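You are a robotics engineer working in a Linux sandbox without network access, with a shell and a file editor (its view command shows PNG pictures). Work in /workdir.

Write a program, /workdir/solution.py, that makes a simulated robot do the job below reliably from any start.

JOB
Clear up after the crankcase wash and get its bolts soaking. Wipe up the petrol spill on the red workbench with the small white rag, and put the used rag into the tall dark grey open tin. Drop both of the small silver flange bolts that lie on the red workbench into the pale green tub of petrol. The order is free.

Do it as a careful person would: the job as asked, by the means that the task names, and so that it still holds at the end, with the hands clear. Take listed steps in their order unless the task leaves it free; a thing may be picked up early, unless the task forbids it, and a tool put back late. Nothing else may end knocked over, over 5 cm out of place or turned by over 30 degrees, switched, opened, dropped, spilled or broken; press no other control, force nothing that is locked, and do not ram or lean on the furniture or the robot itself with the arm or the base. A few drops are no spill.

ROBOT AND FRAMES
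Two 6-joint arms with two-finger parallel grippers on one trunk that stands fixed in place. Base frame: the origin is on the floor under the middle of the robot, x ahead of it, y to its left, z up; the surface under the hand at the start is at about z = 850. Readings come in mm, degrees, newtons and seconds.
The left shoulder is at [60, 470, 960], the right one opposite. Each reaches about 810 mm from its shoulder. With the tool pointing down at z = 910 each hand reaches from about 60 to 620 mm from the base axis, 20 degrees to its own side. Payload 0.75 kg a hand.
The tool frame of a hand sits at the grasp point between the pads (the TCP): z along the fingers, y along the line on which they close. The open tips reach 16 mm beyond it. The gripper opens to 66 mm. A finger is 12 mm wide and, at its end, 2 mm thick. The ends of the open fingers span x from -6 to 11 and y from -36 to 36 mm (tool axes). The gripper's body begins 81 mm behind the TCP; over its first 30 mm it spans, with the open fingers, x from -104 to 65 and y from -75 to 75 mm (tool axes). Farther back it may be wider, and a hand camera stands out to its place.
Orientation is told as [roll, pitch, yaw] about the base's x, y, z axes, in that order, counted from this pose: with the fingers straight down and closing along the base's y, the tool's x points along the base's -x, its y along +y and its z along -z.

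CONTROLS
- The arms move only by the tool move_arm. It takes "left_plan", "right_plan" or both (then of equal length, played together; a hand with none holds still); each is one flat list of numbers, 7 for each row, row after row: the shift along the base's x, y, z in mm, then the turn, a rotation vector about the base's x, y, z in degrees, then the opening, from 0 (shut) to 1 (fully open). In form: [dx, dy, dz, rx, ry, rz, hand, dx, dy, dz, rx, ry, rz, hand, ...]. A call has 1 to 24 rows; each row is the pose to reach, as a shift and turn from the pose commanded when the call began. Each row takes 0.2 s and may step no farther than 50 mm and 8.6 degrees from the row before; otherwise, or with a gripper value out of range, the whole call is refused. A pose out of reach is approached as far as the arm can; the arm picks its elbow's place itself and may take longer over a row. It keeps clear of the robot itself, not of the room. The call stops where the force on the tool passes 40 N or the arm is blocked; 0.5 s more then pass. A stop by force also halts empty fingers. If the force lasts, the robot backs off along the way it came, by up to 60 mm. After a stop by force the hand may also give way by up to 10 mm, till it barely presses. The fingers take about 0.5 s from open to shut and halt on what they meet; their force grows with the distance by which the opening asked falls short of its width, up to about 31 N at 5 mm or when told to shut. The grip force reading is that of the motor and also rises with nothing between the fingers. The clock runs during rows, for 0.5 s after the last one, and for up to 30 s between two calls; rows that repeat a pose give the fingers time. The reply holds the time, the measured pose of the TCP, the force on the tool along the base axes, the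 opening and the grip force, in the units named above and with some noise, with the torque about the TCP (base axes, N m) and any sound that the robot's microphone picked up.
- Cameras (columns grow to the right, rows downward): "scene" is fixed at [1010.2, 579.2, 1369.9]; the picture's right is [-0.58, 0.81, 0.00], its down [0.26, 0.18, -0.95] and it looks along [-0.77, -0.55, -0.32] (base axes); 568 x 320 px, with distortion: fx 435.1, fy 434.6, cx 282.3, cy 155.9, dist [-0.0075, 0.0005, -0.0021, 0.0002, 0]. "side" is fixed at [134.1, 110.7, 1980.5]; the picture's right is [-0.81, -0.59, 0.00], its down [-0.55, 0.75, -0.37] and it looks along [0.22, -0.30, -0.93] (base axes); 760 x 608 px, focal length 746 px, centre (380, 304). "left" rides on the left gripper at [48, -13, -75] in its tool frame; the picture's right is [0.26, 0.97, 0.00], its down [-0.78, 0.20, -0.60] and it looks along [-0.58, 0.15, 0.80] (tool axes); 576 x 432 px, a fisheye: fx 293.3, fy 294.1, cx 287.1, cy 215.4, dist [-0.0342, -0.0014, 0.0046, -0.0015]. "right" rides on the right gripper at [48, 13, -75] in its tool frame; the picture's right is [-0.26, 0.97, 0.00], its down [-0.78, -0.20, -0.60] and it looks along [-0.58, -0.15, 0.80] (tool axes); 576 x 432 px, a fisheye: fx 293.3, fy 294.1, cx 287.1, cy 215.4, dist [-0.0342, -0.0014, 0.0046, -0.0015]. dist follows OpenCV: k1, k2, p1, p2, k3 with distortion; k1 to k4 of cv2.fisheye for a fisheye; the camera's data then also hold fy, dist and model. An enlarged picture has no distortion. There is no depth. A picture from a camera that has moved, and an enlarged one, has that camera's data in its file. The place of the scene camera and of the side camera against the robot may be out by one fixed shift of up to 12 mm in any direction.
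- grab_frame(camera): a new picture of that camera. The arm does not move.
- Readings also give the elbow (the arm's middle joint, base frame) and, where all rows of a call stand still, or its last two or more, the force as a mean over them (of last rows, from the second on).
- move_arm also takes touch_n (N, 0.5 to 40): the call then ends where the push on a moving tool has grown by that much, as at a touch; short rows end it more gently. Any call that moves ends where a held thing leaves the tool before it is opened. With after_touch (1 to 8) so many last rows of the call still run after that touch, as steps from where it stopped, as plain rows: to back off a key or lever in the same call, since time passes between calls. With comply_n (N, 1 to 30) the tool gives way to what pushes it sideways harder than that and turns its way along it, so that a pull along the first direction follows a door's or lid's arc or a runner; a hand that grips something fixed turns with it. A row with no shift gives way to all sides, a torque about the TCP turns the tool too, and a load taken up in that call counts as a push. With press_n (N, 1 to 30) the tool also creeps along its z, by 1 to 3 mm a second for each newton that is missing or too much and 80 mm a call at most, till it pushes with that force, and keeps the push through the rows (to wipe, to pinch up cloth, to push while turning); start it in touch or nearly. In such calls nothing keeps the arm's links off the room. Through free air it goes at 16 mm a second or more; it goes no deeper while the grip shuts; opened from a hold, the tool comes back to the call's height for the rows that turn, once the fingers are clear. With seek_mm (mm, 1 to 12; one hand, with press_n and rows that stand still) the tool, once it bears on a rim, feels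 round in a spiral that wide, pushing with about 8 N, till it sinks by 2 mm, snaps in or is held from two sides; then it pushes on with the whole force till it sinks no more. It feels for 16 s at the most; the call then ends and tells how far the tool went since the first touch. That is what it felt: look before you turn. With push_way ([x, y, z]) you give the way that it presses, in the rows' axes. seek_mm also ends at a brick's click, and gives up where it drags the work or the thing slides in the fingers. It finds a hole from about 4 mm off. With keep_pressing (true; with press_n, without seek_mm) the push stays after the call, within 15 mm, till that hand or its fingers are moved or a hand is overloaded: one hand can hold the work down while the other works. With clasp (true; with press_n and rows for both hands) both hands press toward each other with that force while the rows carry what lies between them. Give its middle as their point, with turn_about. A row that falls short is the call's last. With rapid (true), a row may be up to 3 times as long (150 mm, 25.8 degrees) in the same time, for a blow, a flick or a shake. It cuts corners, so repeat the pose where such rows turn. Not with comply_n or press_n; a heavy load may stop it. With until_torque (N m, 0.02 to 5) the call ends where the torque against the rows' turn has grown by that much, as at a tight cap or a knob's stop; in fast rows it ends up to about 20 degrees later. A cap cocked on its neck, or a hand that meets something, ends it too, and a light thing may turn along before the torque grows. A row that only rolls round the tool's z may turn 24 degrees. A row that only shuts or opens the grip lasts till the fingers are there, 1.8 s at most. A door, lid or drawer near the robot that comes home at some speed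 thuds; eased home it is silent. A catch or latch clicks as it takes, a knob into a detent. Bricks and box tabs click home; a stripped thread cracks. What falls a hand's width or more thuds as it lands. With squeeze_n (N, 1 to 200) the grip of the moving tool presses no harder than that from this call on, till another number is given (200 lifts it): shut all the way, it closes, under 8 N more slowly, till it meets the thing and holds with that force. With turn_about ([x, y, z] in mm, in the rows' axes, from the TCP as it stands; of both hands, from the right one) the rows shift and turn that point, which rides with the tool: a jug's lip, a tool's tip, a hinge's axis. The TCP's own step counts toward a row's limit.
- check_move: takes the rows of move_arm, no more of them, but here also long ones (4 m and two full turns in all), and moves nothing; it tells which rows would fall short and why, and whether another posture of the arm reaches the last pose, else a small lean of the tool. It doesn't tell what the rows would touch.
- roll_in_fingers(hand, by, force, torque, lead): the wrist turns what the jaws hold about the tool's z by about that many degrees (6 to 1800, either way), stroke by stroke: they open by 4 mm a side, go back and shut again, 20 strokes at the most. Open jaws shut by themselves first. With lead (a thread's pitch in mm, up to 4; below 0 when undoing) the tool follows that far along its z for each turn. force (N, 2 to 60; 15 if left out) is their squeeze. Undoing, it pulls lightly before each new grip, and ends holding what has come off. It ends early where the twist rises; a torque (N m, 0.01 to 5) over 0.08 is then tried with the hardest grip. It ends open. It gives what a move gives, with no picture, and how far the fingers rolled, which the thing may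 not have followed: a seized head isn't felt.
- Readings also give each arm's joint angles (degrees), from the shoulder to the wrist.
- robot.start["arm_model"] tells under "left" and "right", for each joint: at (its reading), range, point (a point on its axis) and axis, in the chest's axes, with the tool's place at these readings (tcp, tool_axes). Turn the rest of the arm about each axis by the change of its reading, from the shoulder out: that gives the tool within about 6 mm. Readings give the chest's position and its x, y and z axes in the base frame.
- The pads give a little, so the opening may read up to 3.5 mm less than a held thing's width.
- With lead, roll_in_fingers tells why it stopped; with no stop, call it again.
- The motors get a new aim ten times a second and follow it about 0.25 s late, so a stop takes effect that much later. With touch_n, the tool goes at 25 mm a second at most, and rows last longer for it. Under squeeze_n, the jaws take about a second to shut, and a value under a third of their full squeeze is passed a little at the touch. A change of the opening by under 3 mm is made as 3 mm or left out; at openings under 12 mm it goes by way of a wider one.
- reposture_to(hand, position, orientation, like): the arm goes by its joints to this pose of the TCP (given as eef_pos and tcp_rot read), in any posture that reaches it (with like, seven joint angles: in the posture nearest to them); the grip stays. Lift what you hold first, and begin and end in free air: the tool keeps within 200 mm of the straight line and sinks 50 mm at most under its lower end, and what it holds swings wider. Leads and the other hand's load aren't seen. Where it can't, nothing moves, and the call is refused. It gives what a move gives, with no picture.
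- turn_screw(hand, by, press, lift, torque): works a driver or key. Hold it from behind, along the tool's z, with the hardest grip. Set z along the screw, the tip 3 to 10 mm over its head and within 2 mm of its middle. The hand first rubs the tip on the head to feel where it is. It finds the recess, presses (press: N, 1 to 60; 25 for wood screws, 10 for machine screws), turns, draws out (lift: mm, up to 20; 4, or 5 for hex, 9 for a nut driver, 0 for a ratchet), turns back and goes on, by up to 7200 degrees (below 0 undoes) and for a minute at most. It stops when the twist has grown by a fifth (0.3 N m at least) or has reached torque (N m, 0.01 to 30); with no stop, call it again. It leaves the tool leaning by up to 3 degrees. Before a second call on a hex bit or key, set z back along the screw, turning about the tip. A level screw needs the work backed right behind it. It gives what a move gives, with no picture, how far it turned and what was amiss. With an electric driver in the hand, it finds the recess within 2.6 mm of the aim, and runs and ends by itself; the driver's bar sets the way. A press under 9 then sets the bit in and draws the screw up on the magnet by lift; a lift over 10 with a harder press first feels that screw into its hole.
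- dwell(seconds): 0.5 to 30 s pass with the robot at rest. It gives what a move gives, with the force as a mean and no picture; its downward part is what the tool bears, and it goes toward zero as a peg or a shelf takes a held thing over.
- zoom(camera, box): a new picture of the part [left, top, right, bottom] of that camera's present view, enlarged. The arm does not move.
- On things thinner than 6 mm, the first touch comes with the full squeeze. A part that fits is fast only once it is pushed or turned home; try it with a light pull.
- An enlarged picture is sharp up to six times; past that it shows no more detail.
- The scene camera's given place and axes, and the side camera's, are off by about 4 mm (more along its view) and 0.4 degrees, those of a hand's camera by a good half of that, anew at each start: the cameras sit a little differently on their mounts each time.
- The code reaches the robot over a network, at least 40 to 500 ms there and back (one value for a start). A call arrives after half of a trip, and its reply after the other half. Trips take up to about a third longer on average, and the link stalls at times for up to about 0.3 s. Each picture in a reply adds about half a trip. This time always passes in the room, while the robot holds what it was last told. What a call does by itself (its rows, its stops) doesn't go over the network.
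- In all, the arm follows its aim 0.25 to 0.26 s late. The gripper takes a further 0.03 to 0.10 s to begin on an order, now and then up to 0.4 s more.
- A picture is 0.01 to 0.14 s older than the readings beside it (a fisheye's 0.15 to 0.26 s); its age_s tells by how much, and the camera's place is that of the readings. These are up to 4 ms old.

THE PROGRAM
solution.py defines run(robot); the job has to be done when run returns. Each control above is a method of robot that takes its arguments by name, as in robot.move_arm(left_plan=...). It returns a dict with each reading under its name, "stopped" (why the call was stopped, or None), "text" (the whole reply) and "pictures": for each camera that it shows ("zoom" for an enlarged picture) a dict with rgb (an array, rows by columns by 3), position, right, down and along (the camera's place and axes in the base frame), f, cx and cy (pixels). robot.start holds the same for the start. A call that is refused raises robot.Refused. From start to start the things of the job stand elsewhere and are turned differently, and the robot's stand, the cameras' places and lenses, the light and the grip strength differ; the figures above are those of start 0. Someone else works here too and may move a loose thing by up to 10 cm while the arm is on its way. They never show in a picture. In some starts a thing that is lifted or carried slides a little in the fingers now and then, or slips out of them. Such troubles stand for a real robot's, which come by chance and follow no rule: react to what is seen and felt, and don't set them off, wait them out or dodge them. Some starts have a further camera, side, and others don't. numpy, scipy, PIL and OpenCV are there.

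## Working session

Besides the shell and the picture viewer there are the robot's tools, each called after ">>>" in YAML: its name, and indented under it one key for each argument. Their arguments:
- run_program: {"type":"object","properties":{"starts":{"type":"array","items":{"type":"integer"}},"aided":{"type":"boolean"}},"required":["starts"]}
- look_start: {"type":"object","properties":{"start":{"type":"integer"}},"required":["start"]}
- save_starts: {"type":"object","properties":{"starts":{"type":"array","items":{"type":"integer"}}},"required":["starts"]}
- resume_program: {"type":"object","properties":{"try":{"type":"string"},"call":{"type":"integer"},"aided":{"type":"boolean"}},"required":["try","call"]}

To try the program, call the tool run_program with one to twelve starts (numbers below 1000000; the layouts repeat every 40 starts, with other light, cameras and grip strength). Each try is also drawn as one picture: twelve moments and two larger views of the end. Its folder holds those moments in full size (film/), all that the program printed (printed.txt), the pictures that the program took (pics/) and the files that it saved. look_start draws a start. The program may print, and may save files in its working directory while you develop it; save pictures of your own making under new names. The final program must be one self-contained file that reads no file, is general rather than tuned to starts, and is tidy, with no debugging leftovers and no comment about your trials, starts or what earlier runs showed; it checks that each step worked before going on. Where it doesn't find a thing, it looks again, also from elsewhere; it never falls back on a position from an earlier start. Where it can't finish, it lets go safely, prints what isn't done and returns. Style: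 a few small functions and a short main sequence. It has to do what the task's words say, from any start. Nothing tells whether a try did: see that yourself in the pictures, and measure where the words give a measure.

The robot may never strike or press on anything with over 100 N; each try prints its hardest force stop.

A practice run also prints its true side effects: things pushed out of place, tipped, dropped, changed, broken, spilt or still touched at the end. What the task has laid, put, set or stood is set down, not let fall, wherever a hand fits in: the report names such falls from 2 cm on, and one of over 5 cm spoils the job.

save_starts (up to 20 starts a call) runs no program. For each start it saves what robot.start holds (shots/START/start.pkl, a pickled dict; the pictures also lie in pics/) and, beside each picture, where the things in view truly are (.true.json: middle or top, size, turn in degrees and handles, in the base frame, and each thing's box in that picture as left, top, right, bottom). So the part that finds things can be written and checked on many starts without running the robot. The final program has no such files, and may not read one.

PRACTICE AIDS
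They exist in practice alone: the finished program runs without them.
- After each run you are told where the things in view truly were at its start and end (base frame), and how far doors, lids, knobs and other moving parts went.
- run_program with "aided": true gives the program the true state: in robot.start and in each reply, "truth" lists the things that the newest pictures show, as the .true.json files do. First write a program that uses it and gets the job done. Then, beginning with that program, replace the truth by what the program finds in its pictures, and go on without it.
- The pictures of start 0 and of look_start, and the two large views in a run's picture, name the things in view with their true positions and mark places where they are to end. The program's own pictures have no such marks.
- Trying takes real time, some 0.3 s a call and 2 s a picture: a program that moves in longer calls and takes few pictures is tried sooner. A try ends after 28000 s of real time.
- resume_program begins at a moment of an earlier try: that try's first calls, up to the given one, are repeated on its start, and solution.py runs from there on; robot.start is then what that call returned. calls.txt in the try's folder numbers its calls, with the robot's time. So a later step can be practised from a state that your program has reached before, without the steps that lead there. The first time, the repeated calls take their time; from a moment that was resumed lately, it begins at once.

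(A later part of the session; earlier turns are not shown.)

```bash
cd /workdir && cat src/a_vision.py src/b_find.py
```

```text
"""Wipe up the petrol spill, put the rag into the tin and drop both bolts into the tub.

The arms' readings are some degrees off, so every hand-camera picture is matched to a map of the
bench's mottled top. That gives the true pose of the hand, and all moves are aimed with it.
Lengths are in mm, angles in degrees, places in the base frame.
"""
import itertools

import cv2
import numpy as np
from scipy import ndimage
from scipy.optimize import least_squares
from scipy.spatial.transform import Rotation as Rot

BENCH_Z = 850.0
MAP_LOW, MAP_HIGH = np.array([140.0, -640.0]), np.array([800.0, 660.0])  # mapped part of the bench
TIP = 16.0  # the fingertips reach this far beyond the TCP
FULL_OPENING = 66.0
FINGER_HULLS = [  # one finger in tool axes, y counted from its pad
    [(7, -1, 17), (-5, -1, 17), (7, 4, 17), (-5, 4, 17), (17, 0, -45), (19, 30, -36), (-26, 1, -70), (-26, 30, -70)],
    [(20, 8, -30), (20, 34, -32), (14, 46, -50), (22, 8, -50), (10, 46, -75), (-26, 1, -70), (-26, 44, -75)]]


# ---------------------------------------------------------------- pictures and the map

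def distance(a, b):
    """Between places, as seen from above."""
    return np.linalg.norm(np.asarray(a)[..., :2] - np.asarray(b)[..., :2], axis=-1)


def blur(image, sigma):
    return cv2.GaussianBlur(np.asarray(image, np.float32), (0, 0), sigma)


def disc(radius):
    size = 2 * int(round(radius)) + 1
    return cv2.getStructuringElement(cv2.MORPH_ELLIPSE, (size, size))


def grow(mask, radius):
    """The mask widened by the radius, or narrowed if that is negative."""
    return (cv2.dilate if radius > 0 else cv2.erode)(mask.astype(np.uint8), disc(abs(radius))) > 0


def masked_blur(image, mask, sigma):
    weight = mask[..., None] if image.ndim == 3 else mask
    total = blur(mask, sigma) + 1e-4
    return blur(image * weight, sigma) / (total[..., None] if image.ndim == 3 else total)


def map_grid(step, z=BENCH_Z, near=None, reach=0):
    """A level grid of points over the whole map, or within some reach of a place."""
    low, high = (MAP_LOW, MAP_HIGH) if near is None else (near[:2] - reach, near[:2] + reach)
    x, y = np.meshgrid(*(np.arange(a, b, step, dtype=np.float32) for a, b in zip(low, high)), indexing="ij")
    return np.stack([x, y, np.full_like(x, z)], -1)


def balanced(rgb, clear):
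    """The colours scaled so that the bench's grey is about (1, 1, 1), whatever the light."""
    r, g, b = blur(rgb, 2)[clear].T + 2
    red = (r > 1.25 * g) & (r < 2.6 * g) & (abs(b - g) < 0.17 * g) & (g > 25)
    if red.sum() < 500:
        return (rgb + np.float32(2)) / 80
    level, blue = np.median(g[red]), np.median(b[red] / g[red])
    return (rgb + np.float32(2)) / np.float32([level / blue, level, level * blue])


class View:
    """A fisheye picture from a hand, with the camera's pose as read and as corrected."""

    def __init__(self, picture, in_the_way):
        self.focal = np.array([picture["f"], picture["fy"]])
        self.centre = np.array([picture["cx"], picture["cy"]])
        self.dist = [float(k) for k in picture["dist"]]
        self.read_pos = np.array(picture["position"], float)
        self.read_rot = Rot.from_matrix(np.array([picture[k] for k in ("right", "down", "along")]).T)
        self.correct(np.zeros(6))
        hidden = np.zeros(picture["rgb"].shape[:2], np.uint8)
        for corners in in_the_way:
            edges = np.vstack([np.linspace(a, b, 6) for a, b in itertools.combinations(corners, 2)])
            cv2.fillConvexPoly(hidden, cv2.convexHull(self.project(edges).astype(np.int32)), 1)
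        rows, cols = np.indices(hidden.shape)
        self.clear = ~grow(hidden, 6) & (np.hypot(cols - self.centre[0], rows - self.centre[1]) < 0.98 * self.focal[0])
        self.rgb = balanced(picture["rgb"], self.clear)

    def correct(self, error):
        """Set the pose: the reading shifted by error[:3] and turned by error[3:]."""
        self.error = np.array(error, float)
        self.pos = self.read_pos + error[:3]
        self.axes = (Rot.from_rotvec(error[3:], degrees=True) * self.read_rot).as_matrix()

    def _stretch(self, angle):
        a2, k = angle * angle, self.dist
        return 1 + a2 * (k[0] + a2 * (k[1] + a2 * (k[2] + a2 * k[3])))

    def project(self, points):
        q = (points - self.pos.astype(points.dtype)) @ self.axes.astype(points.dtype)
        radius = np.hypot(q[..., 0], q[..., 1]) + 1e-6
        angle = np.minimum(np.arctan2(radius, q[..., 2]), 1.5)
        return q[..., :2] * (angle * self._stretch(angle) / radius)[..., None] * self.focal + self.centre

    def rays(self, pixels):
        """Unit rays in the camera's own axes."""
        flat = (np.asarray(pixels, float) - self.centre) / self.focal
        angle = radius = np.linalg.norm(flat, axis=-1, keepdims=True) + 1e-9
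        for _ in range(5):
            angle = radius / self._stretch(angle)
        return np.concatenate([flat / radius * np.sin(angle), np.cos(angle)], -1)

    def land(self, rays, z=BENCH_Z):
        """Where the rays meet the height z."""
        way = rays @ self.axes.T
        return self.pos + way * (z - self.pos[2]) / np.minimum(way[..., 2:], -0.02)

    def shows(self, mask, points):
        """Whether each point of a grid falls on the picture's mask."""
        return cv2.remap(mask.astype(np.uint8), self.project(points).astype(np.float32), None, cv2.INTER_NEAREST) > 0

    def from_above(self, grid, slant=2.2):
        """The picture laid onto a level grid of points, and the mask of the points that it shows."""
        pixels = self.project(grid).astype(np.float32)
        height = self.pos[2] - grid[0, 0, 2]
        steep = np.hypot(grid[..., 0] - self.pos[0], grid[..., 1] - self.pos[1]) < slant * height
        seen = cv2.remap(self.clear.astype(np.uint8), pixels, None, cv2.INTER_NEAREST) > 0
        return cv2.remap(self.rgb, pixels, None, cv2.INTER_LINEAR, borderMode=cv2.BORDER_REPLICATE), seen & steep


def bench_coloured(rgb, seen):
    """Red to grey, and about as bright as the bench."""
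    r, g, b = np.moveaxis(rgb, -1, 0)
    return seen & (r > 0.88 * g) & (r < 2.7 * g) & (abs(b - g) < 0.17 * g) & (g > 0.55) & (g < 1.7)


def texture(view, step):
    """The bench's pattern as the view shows it, free of lighting; zero elsewhere."""
    rgb, seen = view.from_above(map_grid(step))
    bench = grow(bench_coloured(blur(rgb, 1), seen), -2)
    log = np.log(rgb + 0.1)
    bands = np.stack([log[..., 0] - log[..., 1], log[..., 1]], -1)
    detail = masked_blur(bands, bench, 1.2) - masked_blur(bands, bench, 7)
    return np.tanh(detail / np.float32([0.05, 0.06])) * bench[..., None]


def match(first, second, step, reach):
    """Pairs of bench points at which two textures show the same spot, sought within the reach."""
    half, far = 16, int(reach / step)
    padded = np.pad(second, ((far, far), (far, far), (0, 0)))
    filled = [cv2.blur((t[..., 0] != 0).astype(np.float32), (2 * half, 2 * half)) for t in (first, second)]
    usable = (filled[0] > 0.7) & (ndimage.maximum_filter(filled[1], far) > 0.7)
    spots = np.argwhere(usable[half:-half:half, half:-half:half]) * half + half
    pairs = []
    for i, j in spots[np.random.default_rng(0).permutation(len(spots))[:220]]:
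        patch = first[i - half:i + half + 1, j - half:j + half + 1]
        score = cv2.matchTemplate(padded[i - half:i + half + 2 * far + 1, j - half:j + half + 2 * far + 1], patch,
                                  cv2.TM_SQDIFF)
        score = 1 - score / (2 * np.sum(patch ** 2))
        _, best, _, (v, u) = cv2.minMaxLoc(score)
        if best > 0.6 and 0 < u < 2 * far and 0 < v < 2 * far:
            fine = [(a - c) / (2 * (a + c - 2 * best) - 1e-9)
                    for a, _, c in (score[u - 1:u + 2, v], score[u, v - 1:v + 2])]
            pairs.append([(i, j), (i + u - far + fine[0], j + v - far + fine[1])])
    if len(pairs) < 12:
        return None
    pairs = np.array(pairs, float) * step + MAP_LOW
    warp, agree = cv2.findHomography(pairs[:, 0], pairs[:, 1], cv2.RANSAC, 1.2 * step)
    if warp is None or agree.sum() < 12:
        return None
    return np.dstack([pairs, np.full((len(pairs), 2), BENCH_Z)])[agree.ravel() > 0]


def misfit(view, rays, points):
    """How far the view's rays pass from the points, in pixels."""
    way = (points - view.pos) @ view.axes
    return (np.cross(way / np.linalg.norm(way, axis=1, keepdims=True), rays) * view.focal[0]).ravel()


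def solve_poses(views, residuals):
    """Correct the views so that the residuals vanish, staying near the readings."""
    def cost(errors):
        for view, error in zip(views, errors.reshape(-1, 6)):
            view.correct(error)
        found = residuals()
        return np.concatenate([found / (1 + found ** 2) ** 0.25, (errors.reshape(-1, 6) / [8, 8, 4, 4, 4, 4]).ravel()])
    cost(least_squares(cost, np.concatenate([v.error for v in views]), max_nfev=15).x)


def build_map(views):
    """Fit the views to one another. Gives those that fit and their joint textures, by step."""
    for step, reach in ((2.5, 110), (2.5, 30), (1.5, 8)):
        textures, links = [texture(v, step) for v in views], []
        for (a, ta), (b, tb) in itertools.combinations(zip(views, textures), 2):
            pairs = match(ta, tb, step, reach) if distance(a.pos, b.pos) < 500 else None
            if pairs is not None:
                links.append((a, a.rays(a.project(pairs[:60, 0])), b, b.rays(b.project(pairs[:60, 1]))))
        if not links:
            return [], {}
        solve_poses(views, lambda: np.concatenate([misfit(a, ra, b.land(rb)) for a, ra, b, rb in links]))
    views = [v for v in views if any(v in (a, b) for a, _, b, _ in links)]
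    joint = {}
    for step in (2.5, 1.5):
        textures = [texture(v, step) for v in views]
        weights = [(t != 0) * (300 / np.linalg.norm(map_grid(step) - v.pos, axis=-1, keepdims=True)) ** 4
                   for t, v in zip(textures, views)]
        joint[step] = (sum(t * w for t, w in zip(textures, weights)) / (sum(weights) + 1e-9)).astype(np.float32)
    return views, joint


def locate(view, joint):
    """Correct one view against the map; tells whether it fitted."""
    fitted = False
    for step, reach in ((2.5, 70), (1.5, 20), (1.5, 6)):
        pairs = match(texture(view, step), joint[step], step, reach)
        fitted = pairs is not None
        if fitted:
            rays = view.rays(view.project(pairs[:, 0]))
            solve_poses([view], lambda: misfit(view, rays, pairs[:, 1]))
    return fitted


# ---------------------------------------------------------------- finding things

class Container:
    """An open cylinder on the bench; colour tells the pixels that may be its inside."""

    def __init__(self, name, radius, height, colour):
        self.name, self.radius, self.top, self.colour, self.centre = name, radius, BENCH_Z + height, colour, None

    def likeness(self, views, grid):
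        """For each point of the grid: how well a thin light ring round a plain inside is centred there."""
        step = grid[1, 0, 0] - grid[0, 0, 0]
        off_rim = np.hypot(*np.meshgrid(*[np.arange(-50, 51) * step] * 2)) - self.radius
        ring, inside = (np.float32(k / k.sum()) for k in (np.exp(-(off_rim / 2) ** 2), abs(off_rim + 10) < 4))
        sums = np.zeros((4,) + grid.shape[:2], np.float32)
        for view in views:
            rgb, seen = view.from_above(grid, 3.0)
            ridge = cv2.morphologyEx(np.log(rgb[..., 1] + 0.2), cv2.MORPH_TOPHAT, disc(3))
            ridge = cv2.dilate(np.clip((ridge - 0.05) / 0.1, 0, 1), disc(1)) * grow(seen, -3)
            plain = (self.colour(*np.moveaxis(rgb, -1, 0)) & seen) * (1 - ridge)
            layers = (ridge, ring), (seen, ring), (plain, inside), (seen, inside)
            sums += [cv2.filter2D(np.float32(layer), -1, kernel) for layer, kernel in layers]
        return sums[0] / (sums[1] + 0.08) * sums[2] / (sums[3] + 0.08)

    def find(self, views, within=None):
        """Seek it all over the bench, or within some mm of its place; tells whether it was seen."""
        grid = map_grid(1.5, self.top) if within is None else map_grid(1.5, self.top, self.centre, within + 80)
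        score = self.likeness(views, grid)
        if within is not None:
            score *= distance(grid, self.centre) < within
        found = score.max() > (0.27 if within is None else 0.22)
        if found:
            self.centre = grid[np.unravel_index(score.argmax(), score.shape)][:2].astype(float)
        return found

    def hides(self, view, grid):
        """The points of the grid that lie behind it for this view."""
        hidden = np.zeros(grid.shape[:2], bool)
        for z in np.linspace(BENCH_Z, min(self.top + 3, view.pos[2] - 10), 10):
            share = float((z - BENCH_Z) / (view.pos[2] - BENCH_Z))
            offset = grid[..., :2] * (1 - share) + (view.pos[:2] * share - self.centre).astype(np.float32)
            hidden |= np.hypot(offset[..., 0], offset[..., 1]) < self.radius + 4
        return hidden


def dark_grey(r, g, b):
    return (g < 1.1) & (r < 1.25 * g) & (r > 0.8 * g)


def pale_green(r, g, b):
    return (g > 1.08 * r) & (g < 1.7 * r) & (g > 1.02 * b) & (g > 0.9)


def rag_coloured(rgb):
    """White, or beige once it is wet."""
    r, g, b = np.moveaxis(blur(rgb, 0.7), -1, 0)
    return (g > 1.75) & (r > 0.85 * g) & (r < 1.35 * g) & (b > 0.6 * g)


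def brighter(channel, seen, width):
    """By how much each point is brighter than the bench around it (log ratio)."""
    level = np.where(seen, np.clip(channel * 70, 1, 255), 70).astype(np.uint8)
    return np.log((level + 4.0) / (cv2.medianBlur(level, width) + 4.0))


def patches(mask, grid, least, most):
    """Each patch of the mask with an area in that range: a window round it, its mask there, its points."""
    step = grid[1, 0, 0] - grid[0, 0, 0]
    count, labels, stats, _ = cv2.connectedComponentsWithStats(mask.astype(np.uint8))
    for label, (left, top, width, height, area) in enumerate(stats[1:], 1):
        if least <= area * step ** 2 <= most:
            window = np.s_[max(top - 20, 0):top + height + 20, max(left - 20, 0):left + width + 20]
            inside = labels[window] == label
            yield window, inside, grid[window][inside][:, :2].astype(float)


def mask_of(points, grid):
    """The cells of the grid on which the points lie."""
    mask = np.zeros(grid.shape[:2], bool)
    cells = np.rint((np.reshape(points, (-1, 2)) - grid[0, 0, :2]) / (grid[1, 0, 0] - grid[0, 0, 0])).astype(int)
    mask[tuple(cells[((cells >= 0) & (cells < mask.shape)).all(1)].T)] = True
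    return mask


def around(mask, inner, outer):
    return grow(mask, outer) & ~grow(mask, inner)


def long_axis(points):
    """Middle, heading, length and width of a patch of points."""
    axes = np.linalg.eigh(np.cov(points.T))[1][:, ::-1]
    low, high = (points @ axes).min(0), (points @ axes).max(0)
    middle = axes @ [(low[0] + high[0]) / 2, (points @ axes)[:, 1].mean()]
    return middle, np.degrees(np.arctan2(axes[1, 0], axes[0, 0])), *(high - low)


class Bench:
    """What is known of the bench: its map, where the things of the job are and where there is room."""
    VOXEL = 10.0

    def __init__(self):
        self.tin, self.tub = Container("tin", 61, 150, dark_grey), Container("tub", 46.5, 85, pale_green)
        self.joint, self.front, self.others, self.clearance = {}, MAP_LOW[0], None, None
        self.bolts, self.rag, self.spill, self.surveys = [], None, None, 0

    @property
    def containers(self):
        return [c for c in (self.tin, self.tub) if c.centre is not None]

    def evidence(self, views, grid, measure):
        """The means over the views of some measures of the bench seen from above; near views count most."""
        total, weights = 0.0, 1e-9
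        for view in views:
            rgb, seen = view.from_above(grid)
            for container in self.containers:
                seen &= ~container.hides(view, grid)
            weight = seen * (300 / np.linalg.norm(grid - view.pos.astype(np.float32), axis=-1)) ** 4
            total, weights = total + np.float32(measure(rgb, seen)) * weight, weights + weight
        return total / weights

    def update(self, views):
        """Find everything in the views of a survey."""
        for container in (self.tin, self.tub):
            if not container.find(views):
                container.centre = None
        grid = map_grid(2.0)
        seen, bare, red = self.evidence(views, grid, lambda rgb, seen: [
            seen, bench_coloured(rgb, seen), bench_coloured(rgb, seen) & (rgb[..., 0] > 1.25 * rgb[..., 1])])
        self.front = grid[np.argmax(red.mean(1) > 0.2), 0, 0]
        self.rag = self.find_rag(views)
        if self.others is None and self.rag is not None:
            rag = mask_of(self.rag, grid)
            self.others = grow(grow((seen > 0.5) & (bare < 0.3) & ~grow(rag, 4), -3), 7) & ~rag
        if self.spill is None:
            self.spill = self.find_spill(views)
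        self.bolts = [bolt for bolt in self.find_bolts(views, map_grid(1.0, BENCH_Z + 5))
                      if self.others is None or not self.others[mask_of(bolt[0], grid)].any()]
        self.carve(views)

    def find_bolts(self, views, grid):
        """Middle and heading of the short bright streaks on the bare bench, the clearest first."""
        shine, bare = self.evidence(views, grid, lambda rgb, seen: [
            np.clip(brighter(rgb[..., 1], seen, 25), 0, 0.6), bench_coloured(rgb, seen)])
        found, bolts = [], []
        for limit in (0.12, 0.2, 0.3):
            for window, mask, points in patches(grow(grow(shine > limit, 2), -2), grid, 90, 520):
                middle, heading, length, width = long_axis(points)
                ring = around(mask, 3, 12)
                score = np.percentile(shine[window][mask], 75) - 4 * shine[window][ring].mean() - 0.01 * abs(length - 39)
                if 26 < length < 50 and width < 17 and bare[window][ring].mean() > 0.6 and middle[0] > self.front:
                    found.append((score, middle, heading))
        for score, middle, heading in sorted(found, key=lambda bolt: -bolt[0]):
            if score > 0.3 and all(distance(middle, other[0]) > 15 for other in bolts):
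                bolts.append((middle, heading, score))
        return bolts

    def find_rag(self, views):
        """The points of the patch that is pale in all views, with the least that is pale round it."""
        grid = map_grid(2.0)
        pale, smooth = self.evidence(views, grid, lambda rgb, seen: [
            rag_coloured(rgb), cv2.morphologyEx(np.log(blur(rgb[..., 1], 0.7)), cv2.MORPH_GRADIENT, disc(1)) < 0.15])
        if self.others is None:  # it still lies flat, and the other pale things are not known yet
            solid, least = (pale > 0.75) & (smooth > 0.75), 4000
        else:
            solid, least = (pale > 0.6) & ~self.others, 700
        found = [(pale[window][around(mask, 4, 9)].mean(), points)
                 for window, mask, points in patches(grow(grow(solid, -5), 5), grid, least, 12000)]
        doubt, points = min(found, key=lambda patch: patch[0], default=(1, None))
        return points if doubt < 0.28 else None

    def rag_in_place(self, view):
        """Whether most of what the view shows of the rag's place is still pale."""
        grid = map_grid(2.0, near=self.rag.mean(0), reach=70)
        pale, seen = self.evidence([view], grid, lambda rgb, seen: [rag_coloured(rgb), seen]) * mask_of(self.rag, grid)
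        return pale.sum() >= 0.7 * seen.sum()

    def sheen(self, views, grid):
        """Per point: how much lighter it is than the bench round it, how red, how bare, and if it is seen."""
        width = int(160 / (grid[1, 0, 0] - grid[0, 0, 0])) + 1
        return self.evidence(views, grid, lambda rgb, seen: [
            np.clip(brighter(blur(rgb[..., 1], 0.7), seen, width), -0.1, 0.4), np.log(rgb[..., 0] / rgb[..., 1]),
            bench_coloured(rgb, seen), seen])

    def find_spill(self, views):
        """The points of the light, pinkish patch that stands out best from the bare bench."""
        grid = map_grid(2.0)
        light, red, bare, seen = self.sheen(views, grid)
        found = []
        for window, mask, points in patches(grow(grow(light > 0.14, -4), 4), grid, 2500, 15000):
            ring = around(mask, 2, 8) & (seen[window] > 0.5)
            if ring.any() and bare[window][ring].mean() > 0.9 and points[:, 0].min() > self.front:
                found.append((light[window][mask].mean() - light[window][ring].mean()
                              + 2 * np.median(red[window][mask]), points))
        score, points = max(found, key=lambda patch: patch[0], default=(0, None))
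        return points if score > 0.3 else None

    def still_wet(self, views):
        """The points of the spill that are still wet, and the share of the spill that the views show."""
        grid = map_grid(1.0, near=self.spill.mean(0), reach=130)
        light, _, _, seen = self.sheen(views, grid)
        spill = mask_of(self.spill, grid)
        wet = grow(grow((light > 0.2) & grow(spill, 30), -3), 3)
        return grid[wet][:, :2].astype(float), (seen[grow(spill, 12)] > 0.5).mean()

    def carve(self, views):
        """Work out the distance to the other things: what no view sees the bench through may be solid."""
        masks = [grow(bench_coloured(blur(view.rgb, 1.5), view.clear), -4) for view in views]
        grid = map_grid(self.VOXEL)
        solid = [(grid[..., 0] > self.front + 20) & np.any([view.shows(view.clear, grid) for view in views], 0)]
        for container in self.containers:
            solid[0] &= distance(grid, container.centre) > container.radius + 25
        for z in np.arange(BENCH_Z, BENCH_Z + 500, self.VOXEL):
            through = [view.shows(mask, map_grid(self.VOXEL, z)) for view, mask in zip(views, masks)]
            solid.append(solid[-1] & ~np.any(through, 0) & (z < BENCH_Z + 290))
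        self.clearance = ndimage.distance_transform_edt(~np.dstack(solid[1:])) * self.VOXEL

    def gaps(self, points):
        """From each point to the nearest container's wall, and to the nearest other thing."""
        walls = others = np.full(points.shape[:-1], 500.0)
        for c in self.containers:
            walls = np.minimum(walls, np.hypot(distance(points, c.centre) - c.radius, (points[..., 2] - c.top).clip(0)))
        if self.clearance is not None:
            cells = (points - [*MAP_LOW, BENCH_Z]) / self.VOXEL
            others = ndimage.map_coordinates(self.clearance, np.moveaxis(cells, -1, 0), order=1, mode="nearest")
        return walls, others
```

```bash
cd /workdir && cat src/c_move.py
```

```text
# ---------------------------------------------------------------- moving the arms
# A pose is the place of the fingertips and a stance: the hand's lean toward x and toward y, and its yaw.

DOWN = Rot.from_euler("y", 180, degrees=True)
UPPER_ARM, FOREARM, WRIST = 306.0, 300.0, 216.0  # the last is from the wrist to the fingertips
EASY_REACH, REACH = 545.0, 585.0  # from shoulder to wrist; a stretched arm reads its friction as a large force
ROOM = 24.0  # wanted between the arm and a container
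TIGHT = 15.0  # a pose that lacks more room or reach than this is not used
HANG = {"rag": 70.0, "bolt": 22.0, None: 0.0}  # how far a load may reach below the fingertips
EMPTY = 0.4  # shut fingers that read less than this hold nothing
FINGER_BALLS = np.array([(0, 2, 10, 6), (2, 7, -8, 10), (3, 14, -30, 15), (-3, 20, -55, 24)], float)  # x, y, z, radius
BODY_BALLS = np.array([(x, y, -96, 15) for x in (-30, 10, 50) for y in (-60, -20, 20, 60)]
                      + [(x, y, -96, 15) for x in (-60, -89) for y in (-25, 25)]
                      + [(48, 0, -85, 25), (0, -35, -135, 40), (0, 35, -135, 40), (0, 0, -195, 48)], float)


class Upset(Exception):
    """Something is not as expected, so the bench has to be looked over anew."""


def turn_of(poses):
    poses = np.asarray(poses, float)
    lean, yaw = poses[..., [4, 3, 5]] * [-1, 1, 0], poses[..., 3:] * [0, 0, 1]
    return Rot.from_rotvec(lean, degrees=True) * Rot.from_rotvec(yaw, degrees=True) * DOWN


def way(degrees):
    return np.array([np.cos(np.radians(degrees)), np.sin(np.radians(degrees))])


def at_height(pose, z):
    return np.array([*pose[:2], z, *pose[3:]])


def in_steps(poses, step):
    """The path through the poses, after the first, in steps of at most that many mm and 7 degrees."""
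    path = []
    for a, b in zip(poses, poses[1:]):
        turn = np.linalg.norm((b - a)[3:5]) + abs((b - a)[5])
        count = int(max(np.linalg.norm((b - a)[:3]) / step, turn / 7)) + 1
        path.extend(np.linspace(a, b, count + 1)[1:])


def level_stances(yaws, rolls=(0,)):
    """Stances in which both fingertips are at the same height."""
    return np.array([[*(pitch * way(yaw) + roll * way(yaw + 90)), yaw]
                     for yaw in yaws for pitch in range(-45, 46, 5) for roll in rolls])


FREE_STANCES = np.array([[*(lean * way(side)), yaw] for yaw in range(-180, 181, 30) for lean in (0, 12, 24, 36, 48)
                         for side in range(0, 360 if lean else 1, 30)])


class Arm:
    """One arm, with the correction that turns its readings into the true pose of the hand."""

    def __init__(self, robot, bench, name):
        self.robot, self.bench, self.name = robot, bench, name
        self.side = 1 if name == "left" else -1
        self.shoulder = np.add(robot.start["arm_model"][name]["point"][1], robot.start["chest position"])
        self.offset, self.twist = np.zeros(3), Rot.identity()
        self.opening, self.load = FULL_OPENING, None
        self.read(robot.start)

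    def read(self, reply):
        self.tcp, self.width = np.array(reply[f"{self.name}_eef_pos"]), reply[f"{self.name}_width"]
        self.turn = Rot.from_euler("xyz", reply[f"{self.name}_tcp_rot"], degrees=True) * DOWN

    def azimuth(self, places):
        return np.degrees(np.arctan2(places[..., 1] - self.shoulder[1], places[..., 0] - self.shoulder[0]))

    @property
    def pose(self):
        turn = self.twist * self.turn
        tip, back = self.tcp + self.offset + turn.apply([0, 0, TIP]), turn.apply([0, 0, -1])
        lean = back[:2] / (np.linalg.norm(back[:2]) + 1e-9) * np.degrees(np.arccos(min(back[2], 1)))
        yaw = (turn_of([0, 0, 0, *lean, 0]).inv() * turn).as_rotvec(degrees=True)[2]
        return np.array([*tip, *lean, self.azimuth(tip) + (180 - yaw - self.azimuth(tip)) % 360 - 180])

    def strain(self, poses, opening):
        """By how many mm each pose lacks reach or room."""
        axes = turn_of(poses).as_matrix()
        wrist = poses[:, :3] - WRIST * axes[..., 2]
        out, span = wrist - self.shoulder, np.linalg.norm(wrist - self.shoulder, axis=1)
        rise = np.arcsin(out[:, 2] / span) + np.arccos(
            np.clip((UPPER_ARM ** 2 + span ** 2 - FOREARM ** 2) / (2 * UPPER_ARM * span), -1, 1))
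        elbow = self.shoulder + UPPER_ARM * np.c_[(way(self.azimuth(wrist)) * np.cos(rise)).T, np.sin(rise)]
        bend = np.degrees(np.arccos(np.clip(np.sum((wrist - elbow) * axes[..., 2], 1) / FOREARM, -1, 1)))
        beyond = np.max([span - REACH, bend - 120, 20 - bend, abs(poses[:, 5] - self.azimuth(wrist)) - 140], 0)
        fingers = FINGER_BALLS + [0, opening / 2, 0, 0]
        balls = np.vstack([fingers, fingers * [1, -1, 1, 1], BODY_BALLS])
        points = np.hstack([poses[:, None, :3] + (balls[:, :3] - [0, 0, TIP]) @ axes.transpose(0, 2, 1),
                            wrist[:, None] + np.array([[0.15], [0.3], [0.5], [0.7]]) * (elbow - wrist)[:, None]])
        radii, body = np.r_[balls[:, 3], [38] * 4], np.s_[:, 2 * len(fingers):]
        walls, others = (gap - radii for gap in self.bench.gaps(points))
        gap = np.minimum(walls.min(1), (points[..., 2] - radii - BENCH_Z)[body].min(1))
        return (3 * beyond.clip(0) + 0.1 * (span - EASY_REACH).clip(0)
                + (ROOM - gap).clip(0) + 0.4 * (ROOM - others[body].min(1)).clip(0))

    def plan(self, places, stances, opening, steadiness=0.3):
        """The poses at a row of places that are best off for reach, room and sight; their strains and mean cost."""
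        poses = np.dstack(np.broadcast_arrays(np.array(places)[:, None], stances[None]))
        strains = self.strain(poses.reshape(-1, 6), opening).reshape(poses.shape[:2])
        glance = np.degrees(np.arccos(-turn_of(poses[0]).apply([-0.6, 0, 0.8])[:, 2]))
        costs = (strains + strains ** 2 / 20 + 0.12 * distance(stances, [0, 0]) + 0.15 * (glance - 50).clip(0)
                 + 0.02 * abs(stances[:, 2] - self.azimuth(poses[0, 0])))
        change = steadiness * np.linalg.norm(stances[:, None] - stances, axis=-1)
        for i in range(len(costs) - 2, -1, -1):
            costs[i] += (costs[i + 1] + change).min(1)
        chosen = [costs[0].argmin()]
        for row in costs[1:]:
            chosen.append((row + change[chosen[-1]]).argmin())
        index = np.arange(len(chosen)), chosen
        return poses[index], strains[index], costs[0].min() / len(costs)

    def within_reach(self, pose):
        """The pose drawn toward the shoulder, if it is too far out."""
        out = pose[:3] - turn_of(pose).apply([0, 0, WRIST]) - self.shoulder
        share = np.sqrt(max(REACH ** 2 - out[2] ** 2, 0)) / np.hypot(*out[:2])
        return pose - np.r_[out[:2] * max(1 - share, 0), 0, 0, 0, 0]

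    def follow(self, poses, step=35, hold=1, **options):
        """Move through the poses. Raises Upset if the arm is stopped or loses its load."""
        path = in_steps([self.pose, *poses], step)
        path = np.vstack([path] + [path[-1]] * hold)
        tcp, turn = self.tcp, self.turn
        for part in np.array_split(path, (len(path) + 19) // 20):
            tcps = part[:, :3] - turn_of(part).apply([0, 0, TIP]) - self.offset
            turns = self.twist.inv() * turn_of(part)
            rows = np.c_[tcps - tcp, (turns * turn.inv()).as_rotvec(degrees=True),
                         np.full(len(part), self.opening / FULL_OPENING)]
            reply = self.robot.move_arm(**{f"{self.name}_plan": rows.ravel().tolist()}, **options)
            self.read(reply)
            tcp, turn = tcps[-1], turns[-1]
            if self.load and self.width < EMPTY:
                lost, self.load = self.load, None
                raise Upset(f"the {lost} slipped out of the fingers")
            if reply["stopped"]:
                raise Upset(f"the {self.name} arm was stopped: {reply['stopped']}")

    def press(self, poses, force, **options):
        self.follow(poses, press_n=force, push_way=[0, 0, -1], **options)

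    def touch_down(self, pose, force):
        """Come down close above the bench, then on till the fingers press on it."""
        for _ in range(3):
            if self.pose[2] > BENCH_Z + 10:
                self.follow([at_height(pose, BENCH_Z + 6)], step=15)
        self.press([self.pose], force, hold=6)

    def lift(self, height):
        self.follow([self.within_reach(at_height(self.pose, BENCH_Z + height))], step=20)

    def go(self, goal):
        """Rise, cross and come down to the goal, by the lowest route that has room."""
        start, routes = self.pose, []
        for extra, share in itertools.product(range(0, 241, 30), (0.5, 0.15, 0.85)):
            height = max(start[2], goal[2]) + extra
            up, down = (self.within_reach(at_height(pose, height)) for pose in (start, goal))
            turning = np.r_[(up + down)[:3] / 2, up[3:] + share * (down - up)[3:]]
            path = in_steps([start, up, turning, down, goal], 15)
            under = self.bench.gaps(path[:, :3] - [0, 0, HANG[self.load]])[0]
            lack = self.strain(path, self.opening) + (ROOM + HANG[self.load] / 3 - under).clip(0)
            routes.append((np.sum(lack ** 2) / 20 + extra / 10 + abs(share - 0.5), [up], [turning, down], [goal]))
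        for leg in min(routes, key=lambda route: route[0])[1:]:
            if np.linalg.norm(leg[-1] - self.pose) > 4:
                self.follow(leg)

    def look(self, mask_rag=True):
        """Take a picture with the hand's camera and correct the hand's pose by it, if it fits the map."""
        picture = self.robot.grab_frame(camera=self.name)["pictures"][self.name]
        in_the_way = [self.tcp + self.turn.apply((np.array(hull) + [0, self.width / 2, 0]) * [1, side, 1])
                      for hull in FINGER_HULLS for side in (-1, 1)]
        if self.load == "rag" and mask_rag:
            in_the_way.append(self.tcp + np.array([[*(radius * way(angle)), z] for angle in range(0, 360, 60)
                                                   for radius, z in ((20, -10), (55, -80))]))
        view = View(picture, in_the_way)
        lever = view.read_pos - self.tcp
        known = np.r_[self.offset + self.twist.apply(lever) - lever, self.twist.as_rotvec(degrees=True)]
        view.correct(known)
        view.fitted = bool(self.bench.joint) and locate(view, self.bench.joint)
        if not view.fitted:
            view.correct(known)
        self.twist = Rot.from_rotvec(view.error[3:], degrees=True)
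        self.offset = view.pos - self.twist.apply(lever) - self.tcp
        return view

    def let_go(self, opening):
        self.load, self.opening = None, opening
        self.follow([self.pose], hold=4)

    def park(self):
        rest = np.array([300.0, self.side * 470.0, 1140.0, 0, 0, 0])
        if np.linalg.norm(self.pose - rest) > 30:
            self.go(rest)
```

```bash
cd /workdir && cat src/d_task.py src/x_debug.py
```

```text
# ---------------------------------------------------------------- skills

SURVEY = [(290, 400, 1104, 0, 10), (280, 130, 1094, 20, 10), (390, 160, 1074, 15, 0),  # x, y, z, yaw, lean; left arm
          (350, 140, 1074, 75, 8), (370, 310, 1094, 75, 12), (350, 470, 1104, 75, 12)]
OPENING = {"bolt": 28.0, "rag": 40.0}
RAG_STANCES = level_stances(range(-180, 181, 10))


def survey(bench, arms):
    """Look the bench over with both hands, from somewhat other places each time, and find everything."""
    views, vary = [], (0, 1, -1)[bench.surveys % 3]
    bench.surveys += 1
    for arm in arms:
        if not arm.load and arm.opening == 0:
            arm.let_go(OPENING["bolt"])
        arm.park()
    for arm in arms:
        arm.opening = 0.0 if arm.load else FULL_OPENING
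        for x, y, z, yaw, lean in SURVEY:
            yaw = -arm.side * (yaw + 12 * vary)
            arm.go(np.r_[x - 15 * abs(vary), arm.side * (y + 25 * vary), z + HANG[arm.load] / 2, lean * way(yaw), yaw])
            views.append(arm.look())
        arm.park()
    if bench.joint:
        views = [view for view in views if view.fitted]
    else:
        views, bench.joint = build_map(views)
    if not views:
        raise Upset("the bench was not recognised")
    bench.update(views)
    if len(bench.containers) < 2:
        raise Upset("the tin or the tub was not seen")
    if any(arm.load for arm in arms):  # the load itself shows in the pictures
        bench.bolts, bench.rag = [], None


def plan_landing(arm, place, stances, opening):
    """The pose in which to come down on a place of the bench, and its cost; no pose if there is no way."""
    poses, strains, cost = arm.plan([[*place, BENCH_Z + up] for up in (0, 30, 60)], stances, opening, steadiness=9)
    return (poses[0], cost) if strains.max() < TIGHT else (None, np.inf)


def plan_delivery(arm, container, load):
    """The poses from above a container down into it, as deep as there is room, and their cost."""
    heights = np.r_[container.top + HANG[load] + 22, np.arange(container.top - 10, BENCH_Z + 60, -10)[:6]]
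    poses, strains, cost = arm.plan([[*container.centre, z] for z in heights], FREE_STANCES, 20)
    count = np.argmax(np.r_[strains >= TIGHT, True])
    return (poses[:count], min(cost, 40)) if count > 1 else (None, np.inf)


def choose_arm(arms, cost_to_take, cost_to_bring):
    """The arm that is best placed to take a thing and bring it where it is needed; the other one parks."""
    costs = [2 * cost_to_take(arm) + min(cost_to_bring(arm), 100) for arm in arms]
    if min(costs) == np.inf:
        raise Upset("no hand gets at the thing")
    arms[1 - int(np.argmin(costs))].park()
    return arms[int(np.argmin(costs))]


def pinch(arm, pose, force, load):
    """Come down on the bench, shut the fingers there and lift; checks that they hold something."""
    arm.touch_down(pose, force)
    arm.opening = 0.0
    arm.press([arm.pose], force, hold=5)
    arm.lift(80)
    if arm.width < EMPTY:
        raise Upset(f"the fingers missed the {load}")
    arm.load = load


def take_bolt(bench, arms):
    """Pick up a bolt across its shank, aiming anew at each look on the way down."""
    def plan(arm):
        return plan_landing(arm, place, level_stances(heading + np.arange(-360, 361, 180), (0, -6, 6)), OPENING["bolt"])

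    if not bench.bolts:
        raise Upset("a bolt was not seen")
    place, heading, _ = bench.bolts.pop(0)
    arm = choose_arm(arms, lambda arm: plan(arm)[1], lambda arm: plan_delivery(arm, bench.tub, "bolt")[1])
    arm.opening, pose = OPENING["bolt"], plan(arm)[0]
    for height in (80, 35):
        arm.go(arm.within_reach(at_height(pose, BENCH_Z + height)))
        seen = bench.find_bolts([arm.look()], map_grid(1.0, BENCH_Z + 5, place, 70))
        seen = [bolt for bolt in seen if distance(bolt[0], place) < height / 3]
        if not seen:
            raise Upset("the bolt is no longer where it was")
        place, heading, _ = seen[0]
        pose = plan(arm)[0]
        if pose is None:
            raise Upset("the hand does not get at the bolt")
    pinch(arm, pose, 2, "bolt")
    return arm


def take_rag(bench, arms, cost_to_bring):
    """Pinch up the rag at its middle, or somewhat nearer if that is hard to reach."""
    def plan(arm):
        nearer = -way(arm.azimuth(middle)) * np.sqrt(len(bench.rag)) / 4
        plans = [plan_landing(arm, middle + n * nearer, RAG_STANCES, OPENING["rag"]) for n in range(3)]
        return min(((pose, cost + 5 * n) for n, (pose, cost) in enumerate(plans)), key=lambda plan: plan[1])

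    if bench.rag is None:
        raise Upset("the rag was not seen")
    middle = bench.rag.mean(0)
    arm = choose_arm(arms, lambda arm: plan(arm)[1], cost_to_bring)
    arm.opening, pose = OPENING["rag"], plan(arm)[0]
    for height in (100, 45):
        arm.go(arm.within_reach(at_height(pose, BENCH_Z + height)))
        if not bench.rag_in_place(arm.look()):
            raise Upset("the rag is no longer where it was")
    pinch(arm, pose, 6, "rag")
    bench.rag = None
    return arm


def set_down(bench, arms, arm):
    """Lay the load on a free spot of the bench that both arms reach."""
    spots = map_grid(10.0).reshape(-1, 3)
    room = [spots[:, 0] - bench.front + 20, bench.gaps(spots)[1]]
    room += [distance(spots, container.centre) - container.radius - 30 for container in bench.containers]
    room += [650 - distance(spots, each.shoulder) for each in arms]
    room += [distance(spots, bolt[0]) for bolt in bench.bolts]
    pose, _ = plan_landing(arm, spots[np.argmax(np.min(room, 0)), :2], RAG_STANCES, OPENING[arm.load])
    if pose is None:
        raise Upset("there is no free spot on the bench")
    arm.go(at_height(pose, BENCH_Z + 70))
    arm.look()
    arm.touch_down(pose, 2)
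    arm.let_go(OPENING[arm.load])
    arm.lift(90)


def deliver(bench, arms, arm, container):
    """Lower the load into the container and let go there, or leave it for the other arm."""
    for checked in (False, True):
        poses, _ = plan_delivery(arm, container, arm.load)
        if poses is None:
            set_down(bench, arms, arm)
            raise Upset(f"the {container.name} is out of this arm's reach")
        arm.go(poses[0])
        if not checked and not container.find([arm.look(mask_rag=False)], within=25):
            raise Upset(f"the {container.name} is no longer where it was")
    arm.follow(poses[1:], step=15)
    arm.let_go(26.0)
    arm.follow(poses[-2::-1], step=15)


def lanes(bench, wet, direction):
    """A to-and-fro path on the bench over the wet points that keeps off the containers."""
    axes = np.array([way(direction), way(direction + 90)])
    along, across = axes @ wet.T
    places = []
    for lane, offset in enumerate(np.linspace(across.min() - 5, across.max() + 5, int(np.ptp(across) / 17) + 2)):
        near = along[abs(across - offset) < 14]
        if len(near):
            stops = np.linspace(near.min() - 20, near.max() + 20, int(np.ptp(near) / 14) + 4)
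            places += [[stop, offset] @ axes for stop in stops[::-1 if lane % 2 else 1]]
    places = np.array(places)
    for c in bench.containers:
        places = c.centre + (places - c.centre) * ((c.radius + 32) / distance(places, c.centre)).clip(1)[:, None]
    return np.c_[places, np.full(len(places), BENCH_Z + 2)]


def rub(bench, arms, arm, wet, direction):
    """Press the rag on the bench and pass it once over the wet points, or leave it for the other arm."""
    poses, strains, _ = arm.plan(lanes(bench, wet, direction), FREE_STANCES, 3)
    if np.mean(strains < TIGHT) < 0.6:
        set_down(bench, arms, arm)
        raise Upset("the spill is out of this arm's reach")
    poses = poses[strains < TIGHT]
    arm.go(at_height(poses[0], BENCH_Z + 70))
    arm.look()
    arm.touch_down(poses[0], 3)
    arm.press([at_height(pose, arm.pose[2]) for pose in poses], 3, step=18)
    arm.lift(100)


def wet_points(bench, arm):
    """Look at the spill past the hanging rag, from as many sides as it takes; gives what is still wet."""
    middle, views = bench.spill.mean(0), []
    plans = [arm.plan([[*(middle - 140 * way(yaw + 97 * arm.side)), BENCH_Z + 125]], level_stances([yaw]), 3)
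             for yaw in range(-180, 181, 30)]
    for poses, strains, _ in sorted(plans, key=lambda plan: plan[2])[:4]:
        if strains[0] < TIGHT:
            arm.go(poses[0])
            views.append(arm.look())
            wet, share = bench.still_wet(views)
            if share > 0.95 or len(wet):
                return wet
    raise Upset("the place of the spill could not be seen")


# ---------------------------------------------------------------- the job

class Job:
    """The steps of the job and how far they have got. A step that is done does nothing."""

    def __init__(self, robot):
        self.bench = Bench()
        self.arms = [Arm(robot, self.bench, name) for name in ("right", "left")]
        self.up_to_date = False
        self.soaked, self.rubs, self.wiped, self.binned = 0, 0, False, False

    def holder(self, load):
        return next((arm for arm in self.arms if arm.load == load), None)

    def attempt(self, step):
        """Try a step a few times, looking the bench over after each upset; if it fails, lay the load down."""
        for action in [step] * 5 + [self.empty_hands] * 2:
            try:
                if not self.up_to_date:
                    survey(self.bench, self.arms)
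                    self.up_to_date = True
                return action()
            except Upset as upset:
                print(f"Looking again: {upset}.")
                self.up_to_date = False

    def empty_hands(self):
        for arm in self.arms:
            if arm.load:
                set_down(self.bench, self.arms, arm)
                self.up_to_date = False

    def soak_bolts(self):
        while self.soaked < 2:
            deliver(self.bench, self.arms, self.holder("bolt") or take_bolt(self.bench, self.arms), self.bench.tub)
            self.soaked += 1

    def wipe_spill(self):
        """Two passes over the whole spill, then more over whatever is left of it."""
        bench = self.bench
        if self.wiped or self.binned:
            return
        if bench.spill is None:
            raise Upset("the spill was not seen")
        arm = self.holder("rag") or take_rag(
            bench, self.arms, lambda arm: 3 * plan_landing(arm, bench.spill.mean(0), FREE_STANCES, 3)[1])
        while not self.wiped and self.rubs < 9:
            wet = bench.spill if self.rubs < 2 else wet_points(bench, arm)
            self.wiped = not len(wet)
            if not self.wiped:
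                rub(bench, self.arms, arm, wet, (0, 90, 45, 135)[self.rubs % 4])
                self.rubs += 1

    def bin_rag(self):
        bench = self.bench
        if self.rubs and not self.binned:
            arm = self.holder("rag") or take_rag(bench, self.arms, lambda arm: plan_delivery(arm, bench.tin, "rag")[1])
            deliver(bench, self.arms, arm, bench.tin)
            self.binned = True
        self.up_to_date = False

    def review(self):
        """Whatever still lies on the bench is not done, whatever the fingers felt."""
        self.soaked = min(self.soaked, max(2 - sum(score > 0.42 for _, _, score in self.bench.bolts), 0))
        self.binned &= self.bench.rag is None

    def finish(self):
        for arm in self.arms:
            arm.park()
        left = [text for text, done in ((f"{2 - self.soaked} bolt(s) not in the tub", self.soaked == 2),
                                        ("the spill is not wiped up", self.wiped),
                                        ("the rag is not in the tin", self.binned)) if not done]
        print("Not done: " + "; ".join(left) + "." if left else "All done.")


def run(robot):
    job = Job(robot)
    for _ in range(2):
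        for step in (job.soak_bolts, job.wipe_spill, job.bin_rag, job.review):
            job.attempt(step)
        if job.soaked == 2 and job.binned:
            break
    job.finish()


# ---- development logging (not part of the final program)
import pickle, time, traceback
TXT=open('log.txt','w'); PICS=[]; STATE={}; T0=time.time()
def say(*a): print(*a,file=TXT,flush=True)
def rnd(x,n=0): return np.round(np.array(x,float),n).tolist() if n else np.round(np.array(x,float)).astype(int).tolist()
class Spy:
    def __init__(s,r): s.r=r;s.start=r.start;s.Refused=r.Refused;s.last=None;s.truth={};s.n=0
    def __getattr__(s,k):
        def f(**kw):
            o=getattr(s.r,k)(**kw);s.last=o;s.n+=1
            if k=='move_arm':
                s.move=o
                if 'sound' in o['text'].lower() or 'heard' in o['text'].lower(): say('      SOUND',[l for l in o['text'].split('\n') if 'sound' in l.lower() or 'heard' in l.lower()])
            for t in o.get('truth',[]) or []:
                c=np.array(t['centre'])
                if t['name'] in s.truth and np.linalg.norm(c-s.truth[t['name']])>8 and c[2]<(865 if 'bolt' in t['name'] else 855 if 'rag' in t['name'] else 2000): say('      TRUTH moved',t['name'],rnd(s.truth[t['name']]),rnd(c))
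                s.truth[t['name']]=c
            return o
        return f
def wrap(owner,name,after):
    g=getattr(owner,name) if not isinstance(owner,dict) else owner[name]
    def f(*a,**k):
        try: r=g(*a,**k)
        except Upset as e:
            after(e,*a,**k);raise
        after(r,*a,**k);return r
    if isinstance(owner,dict): owner[name]=f
    else: setattr(owner,name,f)
def _follow(r,arm,poses,**k):
    o=arm.robot.move;p=arm.pose
    say(f"{arm.robot.n} t{o['t']:.0f}/{time.time()-T0:.0f} {arm.name[0]} {len(poses)} at",rnd(p),'err',rnd(p-poses[-1]),'F',rnd(o[arm.name+'_force']),'w',arm.width,o[arm.name+'_finger_force'],'P' if 'press_n' in k else '',r or '')
def _look(v,arm,**k):
    pic=dict(arm.robot.last['pictures'][arm.name]);PICS.append(dict(pic=pic,error=v.error,clear=np.packbits(v.clear),pose=arm.pose,hand=arm.name,load=arm.load,truth=arm.robot.last.get('truth')));v.id=len(PICS)-1
    say(f'   look {v.id}',v.fitted,rnd(v.error,1),'true',rnd(arm.pose,1))
def _update(r,b,views):
    say('   SURVEY',[v.id for v in views],'tin',b.tin.centre,'tub',b.tub.centre,'rag',None if b.rag is None else (rnd(b.rag.mean(0)),len(b.rag)*4),'spill',None if b.spill is None else (rnd(b.spill.mean(0)),len(b.spill)*4),'front',b.front)
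    for v in views: PICS[v.id]['error']=v.error
    STATE.setdefault('surveys',[]).append([v.id for v in views]);STATE['bench']={k:v for k,v in b.__dict__.items() if k in('joint','spill','others','front')}
wrap(Arm,'follow',_follow);wrap(Arm,'look',_look);wrap(Bench,'update',_update)
wrap(Bench,'find_bolts',lambda r,*a:say('   bolts',[(rnd(b[0],1),round(b[1]),round(float(b[2]),2)) for b in r]))
wrap(Bench,'still_wet',lambda r,*a:say('   wet',len(r[0]),round(r[1],2),rnd(r[0].mean(0)) if len(r[0]) else ''))
wrap(Container,'likeness',lambda r,c,*a:say('   like',c.name,round(float(r.max()),2)))
wrap(Container,'find',lambda r,c,*a,**k:say('   find',c.name,r,c.centre))
for _n in('survey','take_bolt','take_rag','pinch','rub','deliver','set_down'):
    wrap(globals(),_n,lambda r,*a,_n=_n,**k:say('== END',_n,r if isinstance(r,(Upset,bool)) else ''))
#HOOK
_run=run
def run(robot):
    t=time.time()
    try: _run(Spy(robot))
    except Exception: say(traceback.format_exc());print(traceback.format_exc()[-600:])
    finally:
        for p in PICS:
            if p['pic']['rgb'].ndim==3: p['pic']['rgb']=cv2.imencode('.png',p['pic']['rgb'])[1]
        pickle.dump(dict(pics=PICS,**STATE),open('log.pkl','wb'));say('real',round(time.time()-t),'cpu',round(time.process_time()))
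```

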